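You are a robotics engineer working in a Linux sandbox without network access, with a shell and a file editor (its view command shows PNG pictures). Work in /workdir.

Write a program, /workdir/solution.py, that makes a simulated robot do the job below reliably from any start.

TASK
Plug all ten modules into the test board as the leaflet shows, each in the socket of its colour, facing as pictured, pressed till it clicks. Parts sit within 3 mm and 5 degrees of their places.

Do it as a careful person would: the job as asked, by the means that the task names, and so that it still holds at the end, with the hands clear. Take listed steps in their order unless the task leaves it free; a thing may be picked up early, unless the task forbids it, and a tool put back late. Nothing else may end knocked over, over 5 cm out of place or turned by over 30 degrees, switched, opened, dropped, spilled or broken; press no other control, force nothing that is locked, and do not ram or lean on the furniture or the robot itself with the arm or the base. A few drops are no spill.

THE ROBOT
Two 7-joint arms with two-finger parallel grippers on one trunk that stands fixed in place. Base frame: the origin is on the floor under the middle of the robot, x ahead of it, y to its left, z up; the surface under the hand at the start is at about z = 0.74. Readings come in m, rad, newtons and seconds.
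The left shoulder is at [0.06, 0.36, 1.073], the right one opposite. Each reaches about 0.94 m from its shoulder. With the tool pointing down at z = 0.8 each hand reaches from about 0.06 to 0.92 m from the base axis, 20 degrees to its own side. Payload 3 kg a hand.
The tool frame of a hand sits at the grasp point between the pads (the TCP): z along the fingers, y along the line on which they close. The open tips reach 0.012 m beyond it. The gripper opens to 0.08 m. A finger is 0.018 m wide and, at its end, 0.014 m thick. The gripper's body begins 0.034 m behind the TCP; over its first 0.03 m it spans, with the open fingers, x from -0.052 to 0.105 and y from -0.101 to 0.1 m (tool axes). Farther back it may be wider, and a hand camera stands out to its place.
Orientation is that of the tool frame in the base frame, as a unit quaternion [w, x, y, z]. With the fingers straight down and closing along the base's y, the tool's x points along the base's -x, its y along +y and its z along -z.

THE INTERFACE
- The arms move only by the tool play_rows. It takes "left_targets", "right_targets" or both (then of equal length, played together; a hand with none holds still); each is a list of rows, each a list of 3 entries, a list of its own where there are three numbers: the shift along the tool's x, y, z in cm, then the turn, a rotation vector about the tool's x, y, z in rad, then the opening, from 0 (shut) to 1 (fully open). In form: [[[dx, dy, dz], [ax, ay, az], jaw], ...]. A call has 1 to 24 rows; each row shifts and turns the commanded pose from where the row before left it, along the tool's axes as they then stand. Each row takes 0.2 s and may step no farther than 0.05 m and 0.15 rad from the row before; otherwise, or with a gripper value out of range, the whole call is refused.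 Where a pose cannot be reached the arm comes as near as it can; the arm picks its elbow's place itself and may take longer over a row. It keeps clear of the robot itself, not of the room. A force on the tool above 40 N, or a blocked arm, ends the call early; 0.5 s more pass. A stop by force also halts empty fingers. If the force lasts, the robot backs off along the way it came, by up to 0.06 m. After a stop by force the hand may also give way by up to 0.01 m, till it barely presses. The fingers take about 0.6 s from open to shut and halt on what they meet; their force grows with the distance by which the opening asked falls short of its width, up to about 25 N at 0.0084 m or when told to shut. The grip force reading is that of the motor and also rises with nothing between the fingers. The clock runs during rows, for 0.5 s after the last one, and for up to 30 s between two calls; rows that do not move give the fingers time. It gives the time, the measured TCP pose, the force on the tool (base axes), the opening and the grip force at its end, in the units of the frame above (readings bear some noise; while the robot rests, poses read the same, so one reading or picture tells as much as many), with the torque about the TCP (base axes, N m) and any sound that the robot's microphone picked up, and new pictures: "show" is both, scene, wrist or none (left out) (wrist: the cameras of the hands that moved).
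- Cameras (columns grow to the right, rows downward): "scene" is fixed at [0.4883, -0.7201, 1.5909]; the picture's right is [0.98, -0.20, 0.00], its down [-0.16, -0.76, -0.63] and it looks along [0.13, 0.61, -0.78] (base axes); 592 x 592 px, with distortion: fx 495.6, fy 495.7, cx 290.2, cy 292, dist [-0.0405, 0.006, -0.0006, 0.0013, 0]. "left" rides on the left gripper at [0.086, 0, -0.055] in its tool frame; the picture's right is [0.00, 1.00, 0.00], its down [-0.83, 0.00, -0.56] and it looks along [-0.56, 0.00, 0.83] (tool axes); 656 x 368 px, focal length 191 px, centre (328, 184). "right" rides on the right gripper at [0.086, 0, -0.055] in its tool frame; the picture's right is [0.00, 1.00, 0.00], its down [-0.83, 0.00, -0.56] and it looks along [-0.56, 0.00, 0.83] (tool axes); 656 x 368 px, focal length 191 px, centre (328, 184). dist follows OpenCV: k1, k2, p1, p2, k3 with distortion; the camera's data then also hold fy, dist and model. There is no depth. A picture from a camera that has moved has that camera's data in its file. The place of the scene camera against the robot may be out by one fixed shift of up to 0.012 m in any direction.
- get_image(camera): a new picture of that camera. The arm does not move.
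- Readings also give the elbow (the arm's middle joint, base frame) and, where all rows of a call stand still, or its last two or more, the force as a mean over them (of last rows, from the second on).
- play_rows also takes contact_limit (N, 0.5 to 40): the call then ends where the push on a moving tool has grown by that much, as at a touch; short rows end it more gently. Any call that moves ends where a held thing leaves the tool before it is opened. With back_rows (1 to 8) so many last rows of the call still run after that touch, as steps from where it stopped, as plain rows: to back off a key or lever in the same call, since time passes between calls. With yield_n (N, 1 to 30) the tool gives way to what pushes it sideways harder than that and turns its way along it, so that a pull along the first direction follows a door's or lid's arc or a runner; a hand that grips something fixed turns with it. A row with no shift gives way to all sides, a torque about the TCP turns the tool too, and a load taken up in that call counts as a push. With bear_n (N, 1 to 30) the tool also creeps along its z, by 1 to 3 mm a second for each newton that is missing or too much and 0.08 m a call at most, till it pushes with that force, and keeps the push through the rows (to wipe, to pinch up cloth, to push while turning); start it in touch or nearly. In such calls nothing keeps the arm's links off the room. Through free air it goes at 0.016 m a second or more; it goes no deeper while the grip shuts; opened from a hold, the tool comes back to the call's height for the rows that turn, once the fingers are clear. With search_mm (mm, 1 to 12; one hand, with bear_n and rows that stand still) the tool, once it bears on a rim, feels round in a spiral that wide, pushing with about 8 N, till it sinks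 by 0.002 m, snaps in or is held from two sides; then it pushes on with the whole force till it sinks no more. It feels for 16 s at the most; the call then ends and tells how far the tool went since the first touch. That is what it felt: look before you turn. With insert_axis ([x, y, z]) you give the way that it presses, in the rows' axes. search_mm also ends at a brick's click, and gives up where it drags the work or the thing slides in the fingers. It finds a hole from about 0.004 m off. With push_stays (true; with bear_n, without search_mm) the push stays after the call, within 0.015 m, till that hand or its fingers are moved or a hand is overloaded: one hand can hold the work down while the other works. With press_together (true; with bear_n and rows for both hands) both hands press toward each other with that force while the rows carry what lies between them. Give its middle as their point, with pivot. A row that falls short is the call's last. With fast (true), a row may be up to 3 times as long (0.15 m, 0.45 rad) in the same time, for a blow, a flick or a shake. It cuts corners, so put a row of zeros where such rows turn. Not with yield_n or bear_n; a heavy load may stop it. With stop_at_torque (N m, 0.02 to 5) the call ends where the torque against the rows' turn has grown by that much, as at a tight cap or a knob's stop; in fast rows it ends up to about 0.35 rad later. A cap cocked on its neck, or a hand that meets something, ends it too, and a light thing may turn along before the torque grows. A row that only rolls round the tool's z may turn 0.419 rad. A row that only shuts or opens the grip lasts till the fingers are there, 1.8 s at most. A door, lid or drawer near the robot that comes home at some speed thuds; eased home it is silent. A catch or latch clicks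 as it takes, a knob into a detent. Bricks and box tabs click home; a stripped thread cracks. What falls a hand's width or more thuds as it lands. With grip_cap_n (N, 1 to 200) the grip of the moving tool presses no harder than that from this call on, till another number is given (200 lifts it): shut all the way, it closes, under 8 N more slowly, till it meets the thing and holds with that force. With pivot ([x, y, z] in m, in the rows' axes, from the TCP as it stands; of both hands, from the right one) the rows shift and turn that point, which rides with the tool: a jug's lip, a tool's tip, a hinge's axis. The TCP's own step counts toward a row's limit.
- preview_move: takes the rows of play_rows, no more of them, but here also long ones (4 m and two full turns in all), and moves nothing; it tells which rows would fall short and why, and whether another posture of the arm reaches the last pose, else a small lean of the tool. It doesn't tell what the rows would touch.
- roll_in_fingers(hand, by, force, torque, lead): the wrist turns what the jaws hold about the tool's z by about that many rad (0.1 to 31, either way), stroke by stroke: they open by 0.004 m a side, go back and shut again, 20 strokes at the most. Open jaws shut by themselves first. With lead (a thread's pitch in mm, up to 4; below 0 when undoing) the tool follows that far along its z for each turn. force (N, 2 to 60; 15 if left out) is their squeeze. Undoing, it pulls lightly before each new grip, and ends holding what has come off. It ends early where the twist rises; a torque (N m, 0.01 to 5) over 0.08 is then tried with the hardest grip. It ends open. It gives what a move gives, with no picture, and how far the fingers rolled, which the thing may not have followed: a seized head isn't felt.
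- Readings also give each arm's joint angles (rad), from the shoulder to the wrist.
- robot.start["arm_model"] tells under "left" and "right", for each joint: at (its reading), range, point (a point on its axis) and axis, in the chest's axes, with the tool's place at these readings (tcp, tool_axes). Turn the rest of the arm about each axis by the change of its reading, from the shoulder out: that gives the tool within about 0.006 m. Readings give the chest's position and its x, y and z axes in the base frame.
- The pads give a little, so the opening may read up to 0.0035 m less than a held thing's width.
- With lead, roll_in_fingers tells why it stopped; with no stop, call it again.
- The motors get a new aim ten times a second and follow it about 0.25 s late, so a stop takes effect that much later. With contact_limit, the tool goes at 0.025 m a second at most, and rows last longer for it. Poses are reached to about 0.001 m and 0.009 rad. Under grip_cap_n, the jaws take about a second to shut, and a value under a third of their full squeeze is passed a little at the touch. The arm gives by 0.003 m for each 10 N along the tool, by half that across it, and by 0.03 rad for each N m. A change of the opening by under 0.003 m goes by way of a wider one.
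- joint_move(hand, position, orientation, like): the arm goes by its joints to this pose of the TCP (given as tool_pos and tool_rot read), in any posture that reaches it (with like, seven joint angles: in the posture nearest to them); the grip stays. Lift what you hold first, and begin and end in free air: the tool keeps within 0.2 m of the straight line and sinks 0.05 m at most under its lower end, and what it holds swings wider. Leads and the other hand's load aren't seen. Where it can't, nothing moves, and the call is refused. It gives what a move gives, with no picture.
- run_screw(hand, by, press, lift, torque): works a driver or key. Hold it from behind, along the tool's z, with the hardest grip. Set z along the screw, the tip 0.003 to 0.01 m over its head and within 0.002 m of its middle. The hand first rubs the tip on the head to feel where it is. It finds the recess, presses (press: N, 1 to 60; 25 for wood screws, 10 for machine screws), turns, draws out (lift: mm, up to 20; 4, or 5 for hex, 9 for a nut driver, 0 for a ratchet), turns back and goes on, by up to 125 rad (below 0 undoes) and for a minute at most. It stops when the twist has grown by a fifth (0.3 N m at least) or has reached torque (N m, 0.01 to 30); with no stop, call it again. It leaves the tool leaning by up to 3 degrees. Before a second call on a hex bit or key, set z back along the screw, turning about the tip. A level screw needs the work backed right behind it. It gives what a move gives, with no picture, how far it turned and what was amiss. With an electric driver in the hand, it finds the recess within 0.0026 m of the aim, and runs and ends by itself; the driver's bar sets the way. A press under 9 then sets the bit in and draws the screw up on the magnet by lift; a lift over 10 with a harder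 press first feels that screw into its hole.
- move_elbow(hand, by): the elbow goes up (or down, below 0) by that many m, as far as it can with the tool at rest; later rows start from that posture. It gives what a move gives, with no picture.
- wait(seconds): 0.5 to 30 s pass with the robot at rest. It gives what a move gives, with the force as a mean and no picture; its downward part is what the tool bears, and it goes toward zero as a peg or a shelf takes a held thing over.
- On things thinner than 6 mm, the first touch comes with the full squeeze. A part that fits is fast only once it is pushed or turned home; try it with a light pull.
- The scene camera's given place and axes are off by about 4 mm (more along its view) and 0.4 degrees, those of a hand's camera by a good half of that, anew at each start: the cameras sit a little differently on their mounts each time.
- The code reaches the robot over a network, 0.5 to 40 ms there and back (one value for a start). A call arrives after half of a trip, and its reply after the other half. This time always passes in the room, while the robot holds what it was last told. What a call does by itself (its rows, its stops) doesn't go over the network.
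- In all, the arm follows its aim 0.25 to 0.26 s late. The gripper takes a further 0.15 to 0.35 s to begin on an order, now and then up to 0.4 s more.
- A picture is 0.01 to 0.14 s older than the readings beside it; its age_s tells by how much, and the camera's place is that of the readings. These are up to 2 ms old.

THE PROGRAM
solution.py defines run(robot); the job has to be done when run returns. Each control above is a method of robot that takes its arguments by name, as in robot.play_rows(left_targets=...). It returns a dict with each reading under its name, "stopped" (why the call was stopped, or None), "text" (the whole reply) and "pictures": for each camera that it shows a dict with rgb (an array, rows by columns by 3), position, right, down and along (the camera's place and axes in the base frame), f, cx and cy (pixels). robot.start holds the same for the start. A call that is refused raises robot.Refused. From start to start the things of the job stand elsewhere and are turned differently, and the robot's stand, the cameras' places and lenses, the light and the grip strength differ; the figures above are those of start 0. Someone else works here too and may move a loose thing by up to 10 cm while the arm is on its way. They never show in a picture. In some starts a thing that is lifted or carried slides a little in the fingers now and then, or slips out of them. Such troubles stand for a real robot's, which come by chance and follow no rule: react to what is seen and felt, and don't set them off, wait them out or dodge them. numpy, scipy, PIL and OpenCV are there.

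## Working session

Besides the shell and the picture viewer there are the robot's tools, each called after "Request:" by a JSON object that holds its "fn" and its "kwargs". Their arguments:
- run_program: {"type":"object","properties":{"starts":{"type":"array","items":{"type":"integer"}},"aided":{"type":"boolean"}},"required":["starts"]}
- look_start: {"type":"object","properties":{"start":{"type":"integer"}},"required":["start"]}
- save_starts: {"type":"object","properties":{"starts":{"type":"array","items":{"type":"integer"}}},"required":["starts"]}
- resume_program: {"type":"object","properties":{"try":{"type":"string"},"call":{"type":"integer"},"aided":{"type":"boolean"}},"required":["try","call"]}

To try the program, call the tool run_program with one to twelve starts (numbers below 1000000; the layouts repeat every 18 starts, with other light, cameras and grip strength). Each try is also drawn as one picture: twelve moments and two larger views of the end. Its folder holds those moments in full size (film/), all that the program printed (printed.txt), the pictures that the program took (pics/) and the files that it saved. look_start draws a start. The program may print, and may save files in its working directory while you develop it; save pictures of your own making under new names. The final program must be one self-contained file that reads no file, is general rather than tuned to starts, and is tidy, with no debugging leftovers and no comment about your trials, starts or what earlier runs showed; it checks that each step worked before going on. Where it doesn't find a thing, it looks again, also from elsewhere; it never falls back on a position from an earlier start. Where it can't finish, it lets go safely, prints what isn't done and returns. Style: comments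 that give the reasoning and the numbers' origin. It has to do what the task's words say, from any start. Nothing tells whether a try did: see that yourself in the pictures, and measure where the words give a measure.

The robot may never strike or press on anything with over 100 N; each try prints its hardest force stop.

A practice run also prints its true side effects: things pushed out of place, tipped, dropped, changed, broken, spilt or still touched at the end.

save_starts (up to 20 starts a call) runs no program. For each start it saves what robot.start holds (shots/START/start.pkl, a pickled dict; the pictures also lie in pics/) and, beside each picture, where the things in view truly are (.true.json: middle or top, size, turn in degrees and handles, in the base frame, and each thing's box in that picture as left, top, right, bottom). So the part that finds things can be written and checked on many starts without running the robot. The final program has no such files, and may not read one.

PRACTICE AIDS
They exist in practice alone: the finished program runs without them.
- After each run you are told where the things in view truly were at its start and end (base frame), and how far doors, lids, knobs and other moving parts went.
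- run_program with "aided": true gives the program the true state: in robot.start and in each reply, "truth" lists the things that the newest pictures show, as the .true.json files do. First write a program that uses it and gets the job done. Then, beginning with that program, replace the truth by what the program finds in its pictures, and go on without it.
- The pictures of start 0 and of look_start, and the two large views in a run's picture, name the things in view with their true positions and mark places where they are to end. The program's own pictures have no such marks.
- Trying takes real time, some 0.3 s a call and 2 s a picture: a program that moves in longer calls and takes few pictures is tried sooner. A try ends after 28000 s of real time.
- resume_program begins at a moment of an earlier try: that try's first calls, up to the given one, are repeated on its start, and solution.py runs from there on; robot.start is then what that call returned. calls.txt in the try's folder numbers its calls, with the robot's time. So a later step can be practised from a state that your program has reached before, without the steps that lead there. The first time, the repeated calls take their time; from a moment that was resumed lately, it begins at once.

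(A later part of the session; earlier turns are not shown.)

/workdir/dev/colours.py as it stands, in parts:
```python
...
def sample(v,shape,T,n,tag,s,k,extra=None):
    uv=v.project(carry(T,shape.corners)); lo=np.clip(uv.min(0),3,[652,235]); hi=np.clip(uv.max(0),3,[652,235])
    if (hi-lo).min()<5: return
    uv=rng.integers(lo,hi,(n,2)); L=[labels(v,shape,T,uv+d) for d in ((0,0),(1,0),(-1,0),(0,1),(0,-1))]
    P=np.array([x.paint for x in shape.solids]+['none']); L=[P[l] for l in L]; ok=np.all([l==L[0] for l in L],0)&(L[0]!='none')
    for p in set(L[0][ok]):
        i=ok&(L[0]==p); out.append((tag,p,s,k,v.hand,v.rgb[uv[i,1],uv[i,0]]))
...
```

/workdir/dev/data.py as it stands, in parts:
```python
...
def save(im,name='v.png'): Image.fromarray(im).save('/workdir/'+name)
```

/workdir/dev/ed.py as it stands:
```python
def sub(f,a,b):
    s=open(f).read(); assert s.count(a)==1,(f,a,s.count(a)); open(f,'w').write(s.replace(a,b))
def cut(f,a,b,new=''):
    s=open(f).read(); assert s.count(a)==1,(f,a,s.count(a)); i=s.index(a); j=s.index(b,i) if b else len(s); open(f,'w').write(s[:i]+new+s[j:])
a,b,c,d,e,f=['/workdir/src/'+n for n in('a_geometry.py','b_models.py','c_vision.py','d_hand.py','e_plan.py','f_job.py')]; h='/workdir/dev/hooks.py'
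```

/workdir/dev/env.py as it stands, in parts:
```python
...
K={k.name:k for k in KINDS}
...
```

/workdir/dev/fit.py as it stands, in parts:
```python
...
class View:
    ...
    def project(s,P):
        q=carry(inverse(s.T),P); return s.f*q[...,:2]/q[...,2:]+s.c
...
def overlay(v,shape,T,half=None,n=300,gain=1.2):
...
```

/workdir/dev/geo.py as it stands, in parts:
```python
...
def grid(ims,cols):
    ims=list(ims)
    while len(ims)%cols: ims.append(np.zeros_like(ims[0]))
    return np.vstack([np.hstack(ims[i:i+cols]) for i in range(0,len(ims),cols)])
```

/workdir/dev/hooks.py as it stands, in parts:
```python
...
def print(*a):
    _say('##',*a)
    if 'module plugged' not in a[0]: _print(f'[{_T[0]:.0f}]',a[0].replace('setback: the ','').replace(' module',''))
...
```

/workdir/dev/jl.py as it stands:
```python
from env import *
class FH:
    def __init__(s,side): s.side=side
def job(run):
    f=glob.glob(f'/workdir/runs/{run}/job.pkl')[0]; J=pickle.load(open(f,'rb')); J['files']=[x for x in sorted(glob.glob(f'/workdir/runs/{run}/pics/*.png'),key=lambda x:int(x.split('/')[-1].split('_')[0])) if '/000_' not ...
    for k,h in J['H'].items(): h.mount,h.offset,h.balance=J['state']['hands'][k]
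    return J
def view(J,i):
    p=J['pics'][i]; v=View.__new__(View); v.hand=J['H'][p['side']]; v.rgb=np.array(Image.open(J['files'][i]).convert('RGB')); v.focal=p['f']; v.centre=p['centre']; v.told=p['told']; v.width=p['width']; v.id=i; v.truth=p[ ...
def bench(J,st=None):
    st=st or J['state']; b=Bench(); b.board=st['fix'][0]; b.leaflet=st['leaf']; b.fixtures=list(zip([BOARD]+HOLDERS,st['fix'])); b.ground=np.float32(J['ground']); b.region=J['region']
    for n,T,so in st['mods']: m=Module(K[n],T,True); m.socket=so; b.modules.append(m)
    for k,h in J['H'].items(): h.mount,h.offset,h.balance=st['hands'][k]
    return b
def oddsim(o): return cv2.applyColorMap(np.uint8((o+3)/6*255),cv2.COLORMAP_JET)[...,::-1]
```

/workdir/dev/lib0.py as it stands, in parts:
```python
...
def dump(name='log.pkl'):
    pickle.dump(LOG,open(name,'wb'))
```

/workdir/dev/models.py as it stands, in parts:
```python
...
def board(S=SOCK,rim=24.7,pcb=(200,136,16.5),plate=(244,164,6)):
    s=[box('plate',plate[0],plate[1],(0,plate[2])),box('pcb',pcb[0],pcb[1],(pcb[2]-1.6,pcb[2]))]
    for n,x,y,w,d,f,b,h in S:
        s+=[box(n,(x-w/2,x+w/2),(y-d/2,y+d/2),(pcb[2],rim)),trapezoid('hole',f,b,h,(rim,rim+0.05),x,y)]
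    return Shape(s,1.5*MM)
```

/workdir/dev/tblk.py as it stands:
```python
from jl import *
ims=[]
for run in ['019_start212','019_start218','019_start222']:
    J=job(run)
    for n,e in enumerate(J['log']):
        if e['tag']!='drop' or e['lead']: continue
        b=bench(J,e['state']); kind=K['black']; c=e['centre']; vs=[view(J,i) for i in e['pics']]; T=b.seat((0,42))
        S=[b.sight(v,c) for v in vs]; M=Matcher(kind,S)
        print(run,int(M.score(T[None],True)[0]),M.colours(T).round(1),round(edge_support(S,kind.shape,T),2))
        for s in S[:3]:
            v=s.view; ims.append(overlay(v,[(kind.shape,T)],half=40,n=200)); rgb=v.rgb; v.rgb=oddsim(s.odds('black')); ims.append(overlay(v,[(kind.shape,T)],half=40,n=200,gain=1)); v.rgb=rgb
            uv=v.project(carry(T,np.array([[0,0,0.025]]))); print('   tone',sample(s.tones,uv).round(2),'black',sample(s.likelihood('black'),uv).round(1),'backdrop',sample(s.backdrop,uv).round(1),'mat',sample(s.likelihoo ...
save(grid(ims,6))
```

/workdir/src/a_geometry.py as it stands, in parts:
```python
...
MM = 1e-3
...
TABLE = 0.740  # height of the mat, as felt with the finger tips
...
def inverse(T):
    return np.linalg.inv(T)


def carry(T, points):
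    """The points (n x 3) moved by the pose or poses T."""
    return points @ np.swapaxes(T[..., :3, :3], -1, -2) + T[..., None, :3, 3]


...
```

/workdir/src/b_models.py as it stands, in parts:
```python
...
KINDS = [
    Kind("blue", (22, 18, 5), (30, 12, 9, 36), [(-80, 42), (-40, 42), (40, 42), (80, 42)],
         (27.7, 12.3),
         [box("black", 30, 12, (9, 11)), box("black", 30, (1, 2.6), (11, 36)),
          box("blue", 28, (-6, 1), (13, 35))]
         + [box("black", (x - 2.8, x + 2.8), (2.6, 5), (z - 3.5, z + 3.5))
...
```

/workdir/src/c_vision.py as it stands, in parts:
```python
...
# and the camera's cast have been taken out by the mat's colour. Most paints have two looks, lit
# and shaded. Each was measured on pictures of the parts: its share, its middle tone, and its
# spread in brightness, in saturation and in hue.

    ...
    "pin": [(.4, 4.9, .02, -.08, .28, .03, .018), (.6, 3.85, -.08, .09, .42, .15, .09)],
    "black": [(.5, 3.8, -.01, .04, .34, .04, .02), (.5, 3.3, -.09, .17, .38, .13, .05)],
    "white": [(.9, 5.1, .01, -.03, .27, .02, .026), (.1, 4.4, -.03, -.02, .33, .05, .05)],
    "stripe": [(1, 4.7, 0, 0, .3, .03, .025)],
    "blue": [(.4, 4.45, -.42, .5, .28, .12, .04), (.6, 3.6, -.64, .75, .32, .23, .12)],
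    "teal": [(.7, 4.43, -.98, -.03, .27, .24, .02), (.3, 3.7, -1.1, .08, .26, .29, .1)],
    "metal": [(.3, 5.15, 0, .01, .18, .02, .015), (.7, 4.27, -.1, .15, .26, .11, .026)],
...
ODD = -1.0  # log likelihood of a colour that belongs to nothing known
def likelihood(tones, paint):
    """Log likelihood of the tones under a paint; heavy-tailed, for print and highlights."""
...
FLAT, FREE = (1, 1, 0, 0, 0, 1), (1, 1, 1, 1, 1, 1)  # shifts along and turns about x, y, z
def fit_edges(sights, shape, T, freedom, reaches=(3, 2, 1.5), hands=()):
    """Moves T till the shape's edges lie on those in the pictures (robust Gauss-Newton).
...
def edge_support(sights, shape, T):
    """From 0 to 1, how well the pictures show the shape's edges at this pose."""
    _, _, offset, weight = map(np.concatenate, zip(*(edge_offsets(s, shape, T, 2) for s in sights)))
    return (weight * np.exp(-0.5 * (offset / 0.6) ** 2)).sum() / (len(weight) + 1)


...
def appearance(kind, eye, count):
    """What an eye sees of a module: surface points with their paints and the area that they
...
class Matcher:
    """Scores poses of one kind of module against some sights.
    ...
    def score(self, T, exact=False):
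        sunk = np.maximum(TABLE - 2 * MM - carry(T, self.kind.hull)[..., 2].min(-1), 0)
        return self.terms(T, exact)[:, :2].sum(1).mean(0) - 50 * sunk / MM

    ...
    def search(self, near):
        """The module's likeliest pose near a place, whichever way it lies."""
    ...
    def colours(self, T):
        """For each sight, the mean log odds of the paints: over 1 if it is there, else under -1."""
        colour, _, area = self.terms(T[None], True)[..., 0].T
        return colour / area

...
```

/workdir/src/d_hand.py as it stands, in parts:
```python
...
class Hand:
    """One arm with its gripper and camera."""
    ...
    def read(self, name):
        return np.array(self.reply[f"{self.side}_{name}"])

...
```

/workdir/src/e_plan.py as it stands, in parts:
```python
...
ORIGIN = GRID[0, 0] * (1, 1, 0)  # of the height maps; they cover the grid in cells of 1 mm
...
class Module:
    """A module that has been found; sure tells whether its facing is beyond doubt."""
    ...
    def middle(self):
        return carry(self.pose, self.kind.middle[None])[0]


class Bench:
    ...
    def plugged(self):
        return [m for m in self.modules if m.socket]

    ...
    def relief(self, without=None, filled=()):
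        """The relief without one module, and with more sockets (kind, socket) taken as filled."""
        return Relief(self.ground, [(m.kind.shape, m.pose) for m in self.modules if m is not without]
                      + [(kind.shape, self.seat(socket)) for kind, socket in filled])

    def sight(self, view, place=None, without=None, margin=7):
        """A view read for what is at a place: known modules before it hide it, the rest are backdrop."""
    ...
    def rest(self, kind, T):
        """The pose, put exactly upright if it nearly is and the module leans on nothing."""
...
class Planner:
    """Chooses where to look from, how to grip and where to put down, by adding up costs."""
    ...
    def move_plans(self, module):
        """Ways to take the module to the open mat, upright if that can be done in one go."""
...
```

```bash
cd /workdir/dev; python - <<'EOF'
from ed import *
sub(c,'''    "black": [(.5, 3.8, -.01, .04, .34, .04, .02), (.5, 3.3, -.09, .17, .38, .13, .05)],
''','''    "black": [(.4, 3.8, -.01, .04, .34, .04, .02), (.4, 3.3, -.09, .17, .38, .13, .05),
              (.2, 3.4, -.3, 0, .27, .14, .07)],  # the last mirrors the green board
''')
EOF
sed -i "s/for run in \['019_start212','019_start218','019_start222'\]/for run in ['019_start212','019_start218','019_start222','019_start213','019_start215','019_start220']/; s/for s in S\[:3\]:/T2=Matcher(kind,S[:3]).search(c); M3=Matcher(kind,S[:3]); print('  search',err(T,T2),M3.believes(T2),int(M3.score(T2[None],True)[0]),M3.colours(T2).round(1),round(edge_support(S[:3],kind.shape,T2),2))\n        for s in S[:0]:/; s/^save.*//" tblk.py; python tblk.py
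python - <<'EOF'
import re,glob,collections,numpy as np
R=collections.defaultdict(list)
for f in sorted(glob.glob('/workdir/runs/01[1-9]*/log.txt')):
    L=open(f).read().split('\n')
    for i,l in enumerate(L):
        m=re.search(r'believes (True|False) (\w+) \[.*?\] up \[.*?\] (-?\d+) \[(.*?)\] ([\d.]+)',l)
        if not m: continue
        nxt=L[i+1]; mm=re.search(r'facing.*TRUE d\[(.*?)\]',nxt)
        d=np.linalg.norm(eval(mm[1])) if mm else None
        col=np.array(eval('['+m[4]+']'))
        R[m[2],m[1],'?' if d is None else d<8].append((int(m[3]),col.min(),col.mean(),float(m[5]),f.split('/')[-2],l[1:7]))
for k in sorted(R,key=str):
    a=np.array([r[:4] for r in R[k]],float); print(k,len(a),'score',np.percentile(a[:,0],[0,10,50,100]).round(),'cmin',np.percentile(a[:,1],[0,10,50]).round(1),'cmean',np.percentile(a[:,2],[0,10,50,100]).round(1),'sup',np.percentile(a[:,3],[0,10,50,100]).round(2))
    if k[1]=='True' and k[2]!=True: print('    ',R[k][:6])
EOF
```

```text
019_start212 834 [0.8 0.3 0.4 1.1 0.8] 0.44
  search (array([-0.5,  0.9,  0.4]), array([0.8, 0.6, 0.7])) True 768 [0.8 0.4 0.4] 0.53
019_start218 735 [0.8 0.5 0.7 1.  0.5] 0.38
  search (array([-0.5,  1.2,  0.4]), array([0.9, 1. , 3.8])) True 826 [0.9 0.5 0.8] 0.53
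019_start222 671 [0.5 0.5 0.3 0.7 0.6] 0.26
  search (array([0.1, 0.2, 1.1]), array([-0.5,  0.3, -1.1])) True 735 [0.5 0.5 0.4] 0.37
019_start213 720 [0.6 0.6 0.5 0.7 0.4] 0.37
  search (array([ 0.3, -0.2,  0.3]), array([-0.8, -0.3, -0.5])) True 764 [0.5 0.6 0.5] 0.44
019_start215 736 [0.2 0.3 0.5 0.7 0.7] 0.37
  search (array([ 0.3, -0.1,  0.5]), array([-1.1, -0.4, -2.5])) True 715 [0.2 0.3 0.6] 0.45
019_start220 640 [ 0.5  0.3  0.2  0.8 -0.1] 0.41
  search (array([-0.2,  1.3,  0.3]), array([0.8, 0.2, 2.2])) True 692 [0.5 0.5 0.4] 0.49
('beige', 'False', '?') 7 score [ 58.  69. 221. 235.] cmin [-0.9 -0.8 -0.3] cmean [-0.3 -0.3 -0.1 -0.1] sup [0.39 0.5  0.72 0.73]
('beige', 'True', np.True_) 36 score [2013. 2212. 2634. 2807.] cmin [1.4 1.7 2.4] cmean [1.9 2.1 2.5 2.8] sup [0.38 0.44 0.54 0.68]
('black', 'False', '?') 20 score [-456. -197.  304. 1004.] cmin [-3.  -1.6 -0.6] cmean [-1.7 -0.7 -0.3  1.9] sup [0.02 0.16 0.42 0.64]
('black', 'True', np.True_) 73 score [ 840. 1389. 1476. 1696.] cmin [0.2 1.7 2.1] cmean [0.7 2.  2.3 2.6] sup [0.31 0.37 0.43 0.67]
('blue', 'False', '?') 87 score [-495.  673. 2775. 3131.] cmin [-1.7 -0.1  2.6] cmean [-1.6 -0.1  2.7  3. ] sup [0.   0.01 0.03 0.56]
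('blue', 'True', '?') 2 score [ 609.  665.  890. 1172.] cmin [0.  0.  0.1] cmean [0.3 0.3 0.4 0.5] sup [0.52 0.52 0.54 0.57]
     [(609, np.float64(0.0), np.float64(0.32), 0.52, '018_start200', ' 603.2'), (1172, np.float64(0.2), np.float64(0.4666666666666666), 0.57, '018_start200', '1316.4')]
('blue', 'True', np.True_) 155 score [ 992. 1362. 2305. 3568.] cmin [-0.3  0.1  1.9] cmean [0.1 0.7 2.1 2.8] sup [0.38 0.43 0.52 0.65]
('purple', 'False', '?') 21 score [-250.   51.  352.  548.] cmin [-1.6 -0.3 -0.1] cmean [-1.4 -0.2 -0.1  0. ] sup [0.23 0.44 0.66 0.97]
('purple', 'True', '?') 1 score [764. 764. 764. 764.] cmin [-0.2 -0.2 -0.2] cmean [-0.1 -0.1 -0.1 -0.1] sup [0.54 0.54 0.54 0.54]
     [(764, np.float64(-0.2), np.float64(-0.10000000000000002), 0.54, '018_start199', ' 828.5')]
('purple', 'True', np.False_) 1 score [618. 618. 618. 618.] cmin [-0.1 -0.1 -0.1] cmean [-0. -0. -0. -0.] sup [0.45 0.45 0.45 0.45]
     [(618, np.float64(-0.1), np.float64(-0.03333333333333333), 0.45, '018_start207', '1944.5')]
('purple', 'True', np.True_) 32 score [ 620. 2640. 3272. 3533.] cmin [-0.2  1.8  2.2] cmean [-0.1  2.   2.3  2.6] sup [0.48 0.51 0.6  0.73]
('teal', 'False', '?') 3 score [ 359.  391.  518. 1619.] cmin [-3.  -2.4 -0.2] cmean [-0.1 -0.1  0.   0.6] sup [0.4  0.43 0.56 0.86]
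('teal', 'True', np.True_) 28 score [4016. 4287. 4535. 4783.] cmin [1.5 2.2 2.4] cmean [2.2 2.4 2.5 2.6] sup [0.4  0.48 0.58 0.68]
('white', 'False', '?') 11 score [-424. -153.   90.  328.] cmin [-2.8 -2.6 -0.4] cmean [-1.1 -1.1 -0.1  0.1] sup [0.12 0.13 0.26 0.62]
('white', 'True', np.False_) 1 score [1002. 1002. 1002. 1002.] cmin [0.5 0.5 0.5] cmean [1.6 1.6 1.6 1.6] sup [0.32 0.32 0.32 0.32]
     [(1002, np.float64(0.5), np.float64(1.5666666666666667), 0.32, '018_start200', ' 583.3')]
('white', 'True', np.True_) 32 score [1455. 1826. 1935. 2154.] cmin [1.6 2.  2.6] cmean [1.9 2.4 2.7 2.8] sup [0.48 0.59 0.7  0.79]
('yellow', 'False', '?') 8 score [-183. -181.  -32.   65.] cmin [-1.2 -1.1 -0.6] cmean [-1.  -0.9 -0.4  0. ] sup [0.28 0.29 0.42 0.68]
('yellow', 'True', np.True_) 43 score [ 667. 1411. 1466. 1998.] cmin [0.6 2.1 2.3] cmean [0.6 2.2 2.4 2.7] sup [0.49 0.53 0.64 0.75]
```

```bash
cd /workdir/runs; grep -H "believes False blue" 01[1-9]*/log.txt | awk -F'/' '{print $1}' | sort | uniq -c; grep -h "believes False blue" 01[1-9]*/log.txt | awk 'NR%8==0' | cut -c1-160; echo; grep -H "believes False black" 01[1-9]*/log.txt | cut -c1-170; echo; grep -H "believes True blue" 01[1-9]*/log.txt | awk '{ for(i=1;i<=NF;i++) if ($i=="up") { s=$(i+4); if (s<1450) print } }' | cut -c1-170
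```

```text
     43 013_start12
     36 013_start2
      1 014_start180
      2 018_start199
      2 018_start200
      1 018_start205
      2 018_start208
[ 436.9] believes False blue [1.028, -0.615, 0.777] up [-0.77, 0.54, -0.34] 2794 [2.7, 2.6, 2.8] 0.06
[ 745.7] believes False blue [1.092, 0.405, 0.777] up [0.65, 0.71, 0.25] 2808 [2.9, 2.9, 2.4] 0.03
[2603.0] believes False blue [0.937, -0.754, 0.76] up [0.49, 0.86, -0.18] 2460 [2.9, 2.3, 2.4] 0.03
[2906.0] believes False blue [1.135, -0.317, 0.779] up [0.47, 0.44, -0.77] 3084 [3.0, 3.0, 3.0] 0.02
[3274.9] believes False blue [1.113, -0.391, 0.769] up [0.72, 0.51, -0.47] 3095 [3.0, 3.0, 3.0] 0.02
[ 439.4] believes False blue [1.001, -0.522, 0.786] up [0.73, 0.67, -0.11] 2822 [2.9, 2.5, 2.9] 0.07
[1425.6] believes False blue [1.138, -0.362, 0.757] up [-0.77, 0.63, 0.14] 2921 [2.9, 2.8, 2.9] 0.01
[2154.9] believes False blue [1.119, -0.305, 0.754] up [0.52, 0.64, 0.56] 2947 [3.0, 2.9, 2.8] 0.01
[2531.4] believes False blue [1.117, -0.334, 0.793] up [-0.22, 0.53, -0.82] 2862 [2.8, 2.8, 2.8] 0.01
[ 196.1] believes False blue [0.832, -0.018, 0.747] up [0.0, 1.0, -0.03] 531 [-0.1, -0.1, -0.0] 0.4

013_start12/log.txt:[1120.9] believes False black [0.555, -0.214, 0.75] up [-0.71, 0.69, -0.15] -59 [-0.1, -0.5, -0.6] 0.16
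013_start2/log.txt:[1491.9] believes False black [0.697, -0.206, 0.745] up [0.01, -0.01, 1.0] 153 [-0.0, -0.4, -0.0] 0.41
013_start2/log.txt:[1688.1] believes False black [0.697, -0.205, 0.746] up [-0.03, -0.03, 1.0] 117 [-0.0, -0.0, -0.3] 0.42
013_start2/log.txt:[1708.4] believes False black [0.693, -0.207, 0.743] up [0.01, -0.03, 1.0] -82 [-0.5, -0.3, -0.7] 0.22
018_start200/log.txt:[ 635.2] believes False black [0.697, -0.204, 0.746] up [0.01, -0.0, 1.0] 401 [-0.0, -0.2, -0.3] 0.62
018_start200/log.txt:[ 660.3] believes False black [0.697, -0.205, 0.745] up [0.1, -0.02, 0.99] 90 [-0.1, -0.1, -0.2] 0.53
018_start200/log.txt:[ 680.8] believes False black [0.608, -0.23, 0.758] up [-0.56, -0.16, 0.81] -456 [-1.9, -3.0, -0.1] 0.18
018_start200/log.txt:[ 700.8] believes False black [0.73, -0.125, 0.781] up [0.31, -0.87, -0.39] -193 [-2.3, -0.0, 0.3] 0.21
018_start200/log.txt:[ 720.7] believes False black [0.697, -0.205, 0.746] up [-0.0, 0.01, 1.0] 266 [-0.0, -0.4, -0.3] 0.52
018_start200/log.txt:[1341.6] believes False black [1.013, -0.543, 0.804] up [0.46, -0.61, -0.65] 1004 [0.0, 2.8, 2.9] 0.11
018_start207/log.txt:[1735.9] believes False black [0.754, 0.061, 0.757] up [-0.01, 0.01, 1.0] 406 [-0.4, -0.4, -0.6] 0.43
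018_start207/log.txt:[1827.4] believes False black [0.753, 0.059, 0.757] up [0.03, -0.0, 1.0] 373 [-0.2, -0.7, -0.5] 0.39
018_start207/log.txt:[2133.1] believes False black [0.752, 0.061, 0.757] up [-0.01, -0.04, 1.0] 403 [-0.1, -0.7, -0.6] 0.44
018_start207/log.txt:[2269.1] believes False black [0.752, 0.061, 0.756] up [-0.01, -0.03, 1.0] 518 [-0.9, 0.7, -0.3] 0.43
018_start207/log.txt:[2384.9] believes False black [0.754, 0.06, 0.757] up [0.02, 0.01, 1.0] 545 [-0.1, 0.5, -0.4] 0.36
018_start207/log.txt:[2404.5] believes False black [0.698, 0.068, 0.763] up [-0.77, -0.14, 0.62] 33 [-0.1, 0.0, 0.0] 0.64
018_start207/log.txt:[2512.2] believes False black [0.754, 0.06, 0.756] up [0.02, 0.02, 1.0] 549 [-0.2, 0.4, -0.4] 0.38
018_start208/log.txt:[1682.4] believes False black [0.753, -0.04, 0.757] up [0.01, 0.01, 1.0] 342 [-1.0, -0.5, -0.6] 0.47
018_start208/log.txt:[2697.5] believes False black [0.753, -0.04, 0.757] up [-0.0, 0.01, 1.0] 401 [-1.0, -0.0, -0.6] 0.47
018_start209/log.txt:[ 348.9] believes False black [0.563, 0.044, 0.823] up [0.06, 0.71, -0.7] -230 [-1.5, 0.0, -0.0] 0.02

013_start12/log.txt:[1439.1] believes True blue [0.704, 0.0, 0.757] up [-0.0, 0.07, 1.0] 1399 [0.4, 1.0, 0.6] 0.48
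013_start12/log.txt:[1692.1] believes True blue [0.704, -0.08, 0.757] up [0.0, -0.01, 1.0] 1106 [-0.1, 1.2, -0.3] 0.48
013_start12/log.txt:[1741.6] believes True blue [0.703, -0.08, 0.758] up [-0.0, -0.03, 1.0] 1270 [0.6, -0.3, 1.2] 0.48
013_start12/log.txt:[1789.5] believes True blue [0.703, -0.08, 0.759] up [0.01, -0.03, 1.0] 1298 [0.6, -0.2, 1.2] 0.52
013_start12/log.txt:[1836.9] believes True blue [0.703, -0.081, 0.759] up [0.03, -0.05, 1.0] 1358 [0.7, -0.1, 1.3] 0.51
013_start12/log.txt:[1882.8] believes True blue [0.704, -0.081, 0.759] up [0.03, -0.07, 1.0] 1435 [0.7, 1.1, 0.3] 0.49
013_start12/log.txt:[1939.2] believes True blue [0.706, -0.08, 0.759] up [0.03, -0.01, 1.0] 1198 [0.2, 1.1, -0.0] 0.47
013_start12/log.txt:[1985.9] believes True blue [0.703, -0.08, 0.759] up [0.02, -0.09, 1.0] 1290 [-0.0, 1.0, 0.4] 0.45
013_start12/log.txt:[2040.4] believes True blue [0.704, -0.081, 0.759] up [0.04, -0.09, 0.99] 1325 [0.7, 0.1, 1.3] 0.49
013_start12/log.txt:[2099.9] believes True blue [0.705, -0.08, 0.76] up [0.04, -0.05, 1.0] 1258 [0.3, 1.2, 0.1] 0.45
013_start12/log.txt:[2147.8] believes True blue [0.704, -0.081, 0.759] up [0.04, -0.1, 0.99] 1368 [0.5, 0.4, 1.1] 0.5
013_start12/log.txt:[2196.6] believes True blue [0.704, -0.08, 0.762] up [0.04, -0.11, 0.99] 1445 [0.7, 0.2, 1.3] 0.52
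013_start12/log.txt:[2251.9] believes True blue [0.704, -0.08, 0.762] up [0.03, -0.09, 1.0] 1341 [0.4, 1.4, 0.1] 0.48
013_start12/log.txt:[2312.8] believes True blue [0.704, -0.08, 0.762] up [0.03, -0.11, 0.99] 1245 [-0.1, 1.3, 0.2] 0.49
013_start12/log.txt:[2370.1] believes True blue [0.705, -0.08, 0.762] up [0.04, -0.1, 0.99] 1252 [0.1, 1.3, 0.1] 0.48
013_start2/log.txt:[1232.4] believes True blue [0.703, 0.049, 0.758] up [0.06, -0.02, 1.0] 1368 [0.3, 1.4, 0.4] 0.45
013_start2/log.txt:[1316.4] believes True blue [0.702, 0.049, 0.758] up [0.06, -0.04, 1.0] 1289 [0.2, 0.1, 1.3] 0.46
013_start2/log.txt:[1582.8] believes True blue [0.703, 0.089, 0.756] up [0.0, -0.02, 1.0] 1181 [0.0, 0.7, 0.3] 0.53
018_start199/log.txt:[ 850.4] believes True blue [0.662, 0.14, 0.756] up [0.01, -0.03, 1.0] 992 [-0.1, 0.1, 0.2] 0.43
018_start200/log.txt:[ 603.2] believes True blue [0.657, 0.062, 0.758] up [0.02, 0.93, 0.37] 609 [0.1, -0.0, 1.3, 0.0, 0.2] 0.52
018_start200/log.txt:[1316.4] believes True blue [0.657, 0.062, 0.758] up [0.0, 0.93, 0.37] 1172 [0.5, 0.2, 0.7] 0.57
018_start207/log.txt:[1509.0] believes True blue [0.753, 0.1, 0.756] up [0.0, -0.01, 1.0] 1018 [-0.1, 0.9, -0.2] 0.4
018_start208/log.txt:[1439.3] believes True blue [0.752, 0.001, 0.756] up [-0.02, -0.02, 1.0] 1157 [-0.2, 0.4, 1.1] 0.46
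```

```bash
cd /workdir; W=170 dev/L 018_start200 520 700; ls runs/018_start200/ runs/019_start211 | head -20
```

```text
[ 524.1] believes True yellow [0.419, 0.021, 0.739] up [0.0, -0.0, 1.0] 1468 [2.5, 2.4, 2.4] 0.73
[ 524.1] facing yellow False 3 TRUE d[0.5, -0.2, -0.6] yaw-180 tilt0/0
[ 535.8] PICK blue left cost 0.5 axis 1 pitch 0 lean 0 [0.0, 0.0, 26.0] open 28 socket (-80, 42) goal [0.4208, -0.0806, 0.766]
[ 548.5] confirms True blue off [0.5] [2.2] 0.67 TRUE d[0.8, 0.4, 0.0] yaw-0 tilt0/0
[ 559.1] lifted blue TRUE d[0.2, 1.0, 1.1] yaw-0 tilt1/1
[ 563.5] ## setback: the blue module has left the fingers
[ 563.5] RECOVER
[ 566.5] LEAD [0.702, 0.089, 0.758]
[ 583.3] believes True white [0.668, 0.042, 0.771] up [-0.09, -0.85, -0.51] 1002 [0.5, 2.0, 2.2] 0.32
[ 583.3] facing white False 3 TRUE d[150.5, 82.3, 3.3] yaw-12 tilt123/0
[ 597.1] facing white False 4 TRUE d[150.6, 82.5, 3.2] yaw-13 tilt124/0
[ 603.2] facing white False 5 TRUE d[150.7, 82.6, 3.1] yaw-14 tilt124/0
[ 603.2] believes True blue [0.657, 0.062, 0.758] up [0.02, 0.93, 0.37] 609 [0.1, -0.0, 1.3, 0.0, 0.2] 0.52
[ 635.2] believes False black [0.697, -0.204, 0.746] up [0.01, -0.0, 1.0] 401 [-0.0, -0.2, -0.3] 0.62
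[ 660.3] believes False black [0.697, -0.205, 0.745] up [0.1, -0.02, 0.99] 90 [-0.1, -0.1, -0.2] 0.53
[ 680.8] believes False black [0.608, -0.23, 0.758] up [-0.56, -0.16, 0.81] -456 [-1.9, -3.0, -0.1] 0.18
runs/018_start200/:
calls.txt
film.png
job.pkl
log.txt
printed.txt
solution.py

runs/019_start211:
calls.txt
film
film.png
job.pkl
log.txt
pics
printed.txt
solution.py
```

```bash
cd /workdir/dev; cat > tpl.py <<'EOF'
from jl import *
import collections
P=collections.defaultdict(list); C=collections.defaultdict(list)
for run in ['019_start212','019_start218','019_start222','019_start213','019_start215','019_start220']:
    J=job(run)
    for n,e in enumerate(J['log']):
        if e['tag']!='drop': continue
        b=bench(J,e['state'])
        for i in (e['lead'] or e['pics'])[:3]:
            v=view(J,i)
            for m in b.plugged():
                if m.kind.name not in('blue','black') or np.linalg.norm(m.middle-v.eye)>0.17: continue
                uv=v.project(m.middle[None])[0]
                if not(60<uv[0]<600 and 30<uv[1]<230): continue
                s=b.sight(v,m.middle,m); M=Matcher(m.kind,[s]); T=fit_edges([s],m.kind.shape,m.pose,FREE)
                C[m.kind.name].append((M.colours(T)[0],M.score(T[None],True)[0]))
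                eye=(inverse(T)@v.pose)[:3,3]; faces,paints,*_=appearance(m.kind,np.float32(eye),600)
                uv=v.project(carry(T,faces)); ok=sample(s.shown,uv)>.99; t=sample(s.tones,uv); bd=sample(s.backdrop,uv)
                for k,p in enumerate(m.kind.paints):
                    j=ok&(paints==k)
                    if j.any(): P[m.kind.name,p].append(np.c_[t[j],bd[j]])
for k,a in C.items(): print(k,len(a),np.percentile(a,[5,25,50,75],axis=0).T.round(1).tolist())
for k,a in P.items():
    a=np.float32(np.vstack(a)); o=np.clip(likelihood(a[:,:3],k[1])-np.maximum(a[:,3],ODD),-3,3); print(k,len(a),'odds',o.mean().round(2),np.percentile(a,[10,25,50,75,90],axis=0).T.round(2).tolist())
    bad=a[o<0]; print('    bad',np.percentile(bad,[10,25,50,75,90],axis=0).T.round(2).tolist() if len(bad) else '')
pickle.dump({k:np.vstack(a) for k,a in P.items()},open('/tmp/P.pkl','wb'))
EOF
python tpl.py
```

```text
blue 171 [[-0.7, -0.1, 0.4, 0.9], [79.9, 700.2, 1010.0, 1585.8]]
black 40 [[0.3, 0.5, 0.7, 0.8], [602.9, 687.7, 834.7, 881.4]]
('blue', 'black') 48210 odds 0.68 [[2.98, 3.3, 3.72, 4.14, 4.54], [-0.5, -0.33, -0.14, -0.05, -0.02], [-0.03, 0.02, 0.08, 0.26, 0.46], [-3.24, -1.44, 0.24, 2.28, 4.03]]
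    bad [[3.14, 3.59, 4.06, 4.51, 4.82], [-0.68, -0.49, -0.35, -0.13, -0.07], [-0.06, 0.03, 0.29, 0.47, 0.55], [-4.56, -1.01, 1.72, 3.49, 4.73]]
('blue', 'blue') 48365 odds 0.41 [[3.43, 3.71, 4.06, 4.55, 4.87], [-1.21, -0.98, -0.68, -0.49, -0.35], [0.18, 0.37, 0.52, 0.63, 0.8], [-7.85, -5.72, -3.28, 0.11, 2.0]]
    bad [[3.38, 3.6, 3.91, 4.33, 4.75], [-1.34, -1.21, -0.92, -0.56, -0.24], [0.03, 0.19, 0.37, 0.56, 0.72], [-7.2, -4.92, -1.8, 0.02, 1.63]]
('blue', 'pin') 2626 odds -2.77 [[3.95, 4.17, 4.35, 4.51, 4.59], [-0.58, -0.53, -0.48, -0.4, -0.35], [0.38, 0.43, 0.48, 0.51, 0.53], [1.12, 2.61, 3.73, 4.51, 5.0]]
    bad [[3.96, 4.18, 4.35, 4.51, 4.59], [-0.58, -0.53, -0.48, -0.41, -0.35], [0.39, 0.44, 0.48, 0.51, 0.53], [1.34, 2.69, 3.75, 4.53, 5.01]]
('black', 'black') 16882 odds 0.06 [[3.27, 3.49, 3.76, 4.19, 4.65], [-0.49, -0.34, -0.18, -0.06, -0.02], [-0.14, -0.07, -0.01, 0.04, 0.1], [-1.11, 0.29, 1.98, 3.28, 4.21]]
    bad [[3.41, 3.66, 3.97, 4.33, 4.69], [-0.61, -0.34, -0.13, -0.07, -0.03], [-0.2, -0.12, -0.05, -0.0, 0.06], [0.39, 1.37, 2.43, 3.47, 4.52]]
('black', 'pin') 515 odds 0.09 [[3.19, 3.45, 3.6, 3.73, 3.83], [-0.19, -0.13, -0.09, -0.06, -0.02], [-0.07, -0.04, -0.01, 0.02, 0.08], [1.67, 2.18, 2.76, 3.51, 4.28]]
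    bad [[3.1, 3.21, 3.47, 3.57, 3.81], [-0.22, -0.17, -0.12, -0.03, 0.05], [-0.09, -0.03, 0.02, 0.04, 0.38], [-1.72, 2.38, 3.33, 4.22, 5.39]]
('black', 'stripe') 1057 odds 2.05 [[4.53, 4.8, 5.04, 5.25, 5.33], [-0.06, -0.04, -0.02, -0.01, -0.01], [-0.09, -0.08, -0.07, -0.06, -0.06], [-1.18, -0.58, 0.77, 2.18, 2.96]]
    bad [[4.14, 4.29, 4.46, 4.65, 4.76], [-0.35, -0.23, -0.1, -0.06, -0.05], [-0.22, -0.15, -0.1, -0.09, -0.08], [2.19, 2.63, 3.13, 3.72, 5.17]]
('black', 'white') 4386 odds 2.91 [[5.13, 5.25, 5.49, 5.65, 5.73], [-0.02, -0.01, -0.01, 0.0, 0.01], [-0.01, -0.0, 0.01, 0.01, 0.02], [-3.68, -3.18, -1.74, -0.11, 3.08]]
    bad [[4.4, 4.46, 4.63, 4.76, 4.84], [-0.02, -0.01, -0.01, 0.0, 0.01], [0.01, 0.02, 0.02, 0.02, 0.03], [4.64, 4.83, 5.84, 6.62, 6.94]]
```

```bash
cd /workdir/dev; python - <<'EOF'
from ed import *
sub(c,'''    "blue": [(.4, 4.45, -.42, .5, .28, .12, .04), (.6, 3.6, -.64, .75, .32, .23, .12)],
''','''    "blue": [(.3, 4.45, -.42, .5, .28, .12, .04), (.5, 3.6, -.64, .75, .32, .23, .12),
             (.2, 3.9, -.95, .45, .33, .2, .13)],
''')
sub(c,'''(.2, 3.4, -.3, 0, .27, .14, .07)],  # the last mirrors the green board''','''(.2, 3.4, -.3, 0, .27, .14, .07)],''')
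sub(c,'''# and shaded. Each was measured on pictures of the parts: its share, its middle tone, and its
# spread in brightness, in saturation and in hue.''','''# and shaded; black and blue have a third, where they mirror the green board. Each was measured
# on pictures of the parts: its share, its middle tone, and its spread in brightness, in
# saturation and in hue.''')
EOF
python tpl.py | head -6
```

```text
blue 171 [[-0.3, 0.3, 0.6, 1.0], [303.2, 972.1, 1254.6, 1640.0]]
black 40 [[0.3, 0.5, 0.7, 0.8], [602.9, 687.7, 835.0, 881.4]]
('blue', 'black') 48210 odds 0.69 [[2.98, 3.3, 3.72, 4.14, 4.54], [-0.5, -0.33, -0.14, -0.05, -0.02], [-0.03, 0.02, 0.08, 0.26, 0.46], [-3.23, -1.44, 0.25, 2.23, 3.97]]
    bad [[3.14, 3.59, 4.06, 4.51, 4.82], [-0.68, -0.5, -0.35, -0.13, -0.07], [-0.06, 0.03, 0.29, 0.47, 0.55], [-4.56, -0.72, 1.66, 3.4, 4.62]]
('blue', 'blue') 48365 odds 1.0 [[3.43, 3.71, 4.06, 4.55, 4.87], [-1.21, -0.98, -0.68, -0.49, -0.35], [0.18, 0.37, 0.52, 0.63, 0.8], [-7.85, -5.69, -2.9, 0.93, 2.23]]
    bad [[3.41, 3.72, 4.18, 4.61, 5.0], [-1.39, -0.96, -0.59, -0.33, -0.15], [-0.05, 0.08, 0.26, 0.58, 0.82], [-5.33, -2.24, -0.08, 1.21, 2.36]]
```

```bash
cd /workdir/dev; cat tchain.py | head -40; cat > tdrop2.py <<'EOF'
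from jl import *
class R: pass
for run in sys.argv[1:]:
    J=job(run); r=R(); r.start=J['start']; hands=[Hand(r,s) for s in('left','right')]
    for n,e in enumerate(J['log']):
        if e['tag']!='drop' or not e['lead']: continue
        b=bench(J,e['state']); kind=K[e['kind']]; c=e['centre']; vs=[view(J,i) for i in e['pics']][:3]; spot=e['near']
        S=[b.sight(v,spot) for v in vs]; out=[]
        for k in KINDS:
            M=Matcher(k,S); T=M.search(spot); sc=M.score(T[None],True)[0]; su=edge_support(S,k.shape,T); out.append((sc*su,k.name,int(sc),round(su,2),round(M.colours(T).mean(),1),T))
        tr=[o for o in out if o[1]==kind.name][0]; wr=max([o for o in out if o[1]!=kind.name],key=lambda o:o[0])
        m=Module(kind,b.rest(kind,tr[5]),True); b.modules.append(m); P=Planner(b,hands).move_plans(m)
        print(run[-3:],n,kind.name,'true',int(tr[0]),tr[2:5],'wrong',int(wr[0]),wr[1:5],'| plugged',len(b.plugged()),'tilt',e['tilt'],'z',round((c[2]-TABLE)*1e3),'plans',len(P),sorted(round(p.cost,1) for p in P)[:3],flush=True)
EOF
(timeout 560 python tdrop2.py 019_start212 019_start213 019_start215 > /tmp/a.txt 2>&1 &) ; timeout 560 python tdrop2.py 019_start218 019_start220 019_start222 > /tmp/b.txt 2>&1; while pgrep -f tdrop2 >/dev/null; do sleep 2; done; cat /tmp/a.txt /tmp/b.txt | sed 's/np.float64//g; s/np.float32//g'
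```

```text
from tbench import *
s=int(sys.argv[1]); d,b,H,sv=build(s); pl=Planner(b,H); rng=np.random.default_rng(s)
for h in H: h.reply=dict(h.reply)
for kind in [K[n] for n in sys.argv[2:]] or KINDS:
    for R in [R for _,R in STANCES[1:]]+[turn(X*np.pi)]:
        T=pose((0.50,rng.uniform(-.1,.1),0),turn(Z*rng.uniform(0,6.3)))@stood(kind,R); out=[]; t0=time.time()
        for i in range(5):
            m=Module(kind,T,True); b.modules=[m]; P=pl.move_plans(m)
            if not P: out.append('NOPLAN'); break
            p=min(P,key=lambda p:p.cost); h=p.hand; h.load,h.grip=m,p.grip; h.reply[h.side+'_gripper_width']=held_width(kind,p.grip)*MM; b.modules=[]
            B=pl.berths(h); h.load=None
            if not B: out.append('NOBERTH'); break
            T=B[0]; out.append(f'{p.cost:.1f}{h.side[0]}(l{lean_angle(m.pose@p.grip)/DEG:.0f},l{lean_angle(T@p.grip)/DEG:.0f})')
            if T[2,2]>0.99: break
        print(kind.name,R[2].round().astype(int),out,'OK' if T[2,2]>0.99 else 'FAIL',round(time.time()-t0),flush=True)
212 49 beige true 984 (2497, (0.39), (2.6)) wrong 137 ('white', 727, (0.19), (1.0)) | plugged 5 tilt 38 z 10 plans 10 [(1.0), (1.0), (1.0)]
212 52 purple true 1001 (2063, (0.49), (1.7)) wrong 57 ('blue', 131, (0.43), (-0.2)) | plugged 5 tilt 90 z 27 plans 4 [(10.1), (10.1), (10.1)]
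212 55 yellow true 893 (1759, (0.51), (2.4)) wrong -47 ('beige', -547, (0.09), (-1.2)) | plugged 5 tilt 76 z 10 plans 10 [(4.5), (5.4), (6.1)]
212 58 white true 1334 (2116, (0.63), (2.6)) wrong 575 ('beige', 1815, (0.32), (2.1)) | plugged 5 tilt 88 z 7 plans 5 [(10.0), (10.6), (10.9)]
212 61 teal true 1776 (3783, (0.47), (2.2)) wrong -10 ('white', -41, (0.24), (-0.3)) | plugged 5 tilt 155 z 23 plans 17 [(10.2), (10.3), (10.6)]
213 46 beige true 532 (1131, (0.47), (0.6)) wrong 104 ('purple', 193, (0.54), (-0.2)) | plugged 5 tilt 90 z 29 plans 10 [(3.8), (3.8), (9.6)]
213 49 purple true 914 (2412, (0.38), (2.1)) wrong -1 ('blue', -394, (0.0), (-1.0)) | plugged 5 tilt 90 z 16 plans 9 [(9.1), (9.5), (9.7)]
213 52 yellow true 1020 (1936, (0.53), (2.6)) wrong 13 ('purple', 116, (0.11), (-0.1)) | plugged 5 tilt 90 z 6 plans 0 []
213 55 white true 948 (1857, (0.51), (2.3)) wrong 294 ('beige', 1208, (0.24), (1.5)) | plugged 5 tilt 104 z 23 plans 9 [(10.7), (10.8), (11.5)]
213 58 teal true 821 (2107, (0.39), (1.1)) wrong -17 ('black', -82, (0.22), (-0.6)) | plugged 5 tilt 90 z 34 plans 10 [(2.9), (3.8), (3.8)]
215 43 beige true 1077 (2184, (0.49), (2.2)) wrong 112 ('black', 526, (0.21), (0.9)) | plugged 6 tilt 90 z 13 plans 10 [(3.7), (3.8), (4.0)]
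215 46 purple true 1130 (2535, (0.45), (2.1)) wrong -66 ('black', -302, (0.22), (-1.5)) | plugged 6 tilt 180 z 12 plans 20 [(11.8), (12.1), (12.4)]
215 49 yellow true 963 (1841, (0.52), (2.4)) wrong -69 ('black', -407, (0.17), (-1.3)) | plugged 6 tilt 90 z 6 plans 10 [(9.9), (9.9), (10.1)]
215 52 white true 1347 (2252, (0.6), (2.8)) wrong 418 ('beige', 1908, (0.22), (2.2)) | plugged 6 tilt 90 z 7 plans 4 [(10.1), (11.0), (11.1)]
218 55 yellow true 1183 (1926, (0.61), (2.5)) wrong -19 ('blue', -343, (0.06), (-0.7)) | plugged 6 tilt 90 z 6 plans 4 [(10.4), (11.1), (11.2)]
218 58 white true 1043 (1696, (0.62), (2.0)) wrong 308 ('beige', 1070, (0.29), (1.2)) | plugged 6 tilt 90 z 27 plans 0 []
218 61 purple true 1061 (1747, (0.61), (1.5)) wrong 127 ('blue', 229, (0.56), (-0.2)) | plugged 6 tilt 90 z 27 plans 10 [(4.1), (4.1), (7.2)]
218 64 beige true 1311 (1890, (0.69), (1.4)) wrong 116 ('white', 383, (0.3), (0.3)) | plugged 6 tilt 19 z 27 plans 19 [(1.1), (1.1), (1.2)]
220 43 beige true 1404 (2332, (0.6), (2.1)) wrong 179 ('white', 642, (0.28), (0.7)) | plugged 6 tilt 38 z 26 plans 9 [(3.4), (3.5), (3.5)]
220 51 purple true 1492 (3071, (0.49), (2.5)) wrong -41 ('black', -323, (0.13), (-1.3)) | plugged 6 tilt 90 z 11 plans 5 [(9.7), (9.7), (10.2)]
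222 53 yellow true 791 (1271, (0.62), (1.8)) wrong 25 ('blue', 43, (0.59), (-0.2)) | plugged 6 tilt 94 z 26 plans 0 []
222 56 purple true 875 (2048, (0.43), (1.7)) wrong 68 ('blue', 154, (0.44), (-0.2)) | plugged 6 tilt 90 z 27 plans 10 [(9.5), (9.5), (9.5)]
222 59 white true 911 (1662, (0.55), (2.4)) wrong 194 ('beige', 1027, (0.19), (1.1)) | plugged 6 tilt 0 z 34 plans 19 [(2.4), (2.4), (2.4)]
222 62 beige true 1437 (2611, (0.55), (2.6)) wrong 358 ('blue', 1784, (0.2), (1.5)) | plugged 6 tilt 180 z 11 plans 10 [(13.0), (13.1), (13.7)]
```

```bash
cd /workdir/dev; cat > tdrop3.py <<'EOF'
from jl import *
class R: pass
ims=[]; cases=[]
for run,n in [('019_start213',52),('019_start218',58),('019_start222',53)]:
    J=job(run); r=R(); r.start=J['start']; hands=[Hand(r,s) for s in('left','right')]; e=J['log'][n]
    b=bench(J,e['state']); kind=K[e['kind']]; c=e['centre']; vs=[view(J,i) for i in e['pics']][:3]; spot=e['near']
    S=[b.sight(v,spot) for v in vs]; T=Matcher(kind,S).search(spot); print(T.round(3)); cases.append((run,n,T))
    ims+=[overlay(v,[(kind.shape,T)],half=80,n=280) for v in vs]
    m=Module(kind,b.rest(kind,T),True); b.modules.append(m); h=b.relief().tight; i,j=((c-ORIGIN)[:2]/MM).astype(int)
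    ims.append(cv2.resize(cv2.applyColorMap(np.uint8(np.clip(h[i-70:i+70,j-70:j+70]/0.055,0,1)*255),cv2.COLORMAP_JET)[::-1,::-1,::-1],(280,280),interpolation=cv2.INTER_NEAREST))
save(grid(ims,4)); pickle.dump(cases,open('/tmp/cases.pkl','wb'))
EOF
python tdrop3.py
```

```text
[[ 0.958 -0.024  0.286  0.852]
 [ 0.286  0.005 -0.958 -0.098]
 [ 0.022  1.     0.011  0.747]
 [ 0.     0.     0.     1.   ]]
[[-0.899  0.364 -0.243  0.64 ]
 [-0.234  0.071  0.97  -0.077]
 [ 0.37   0.929  0.022  0.767]
 [ 0.     0.     0.     1.   ]]
[[-0.709  0.403  0.579  0.666]
 [ 0.54  -0.219  0.813 -0.02 ]
 [ 0.454  0.889 -0.063  0.768]
 [ 0.     0.     0.     1.   ]]
```

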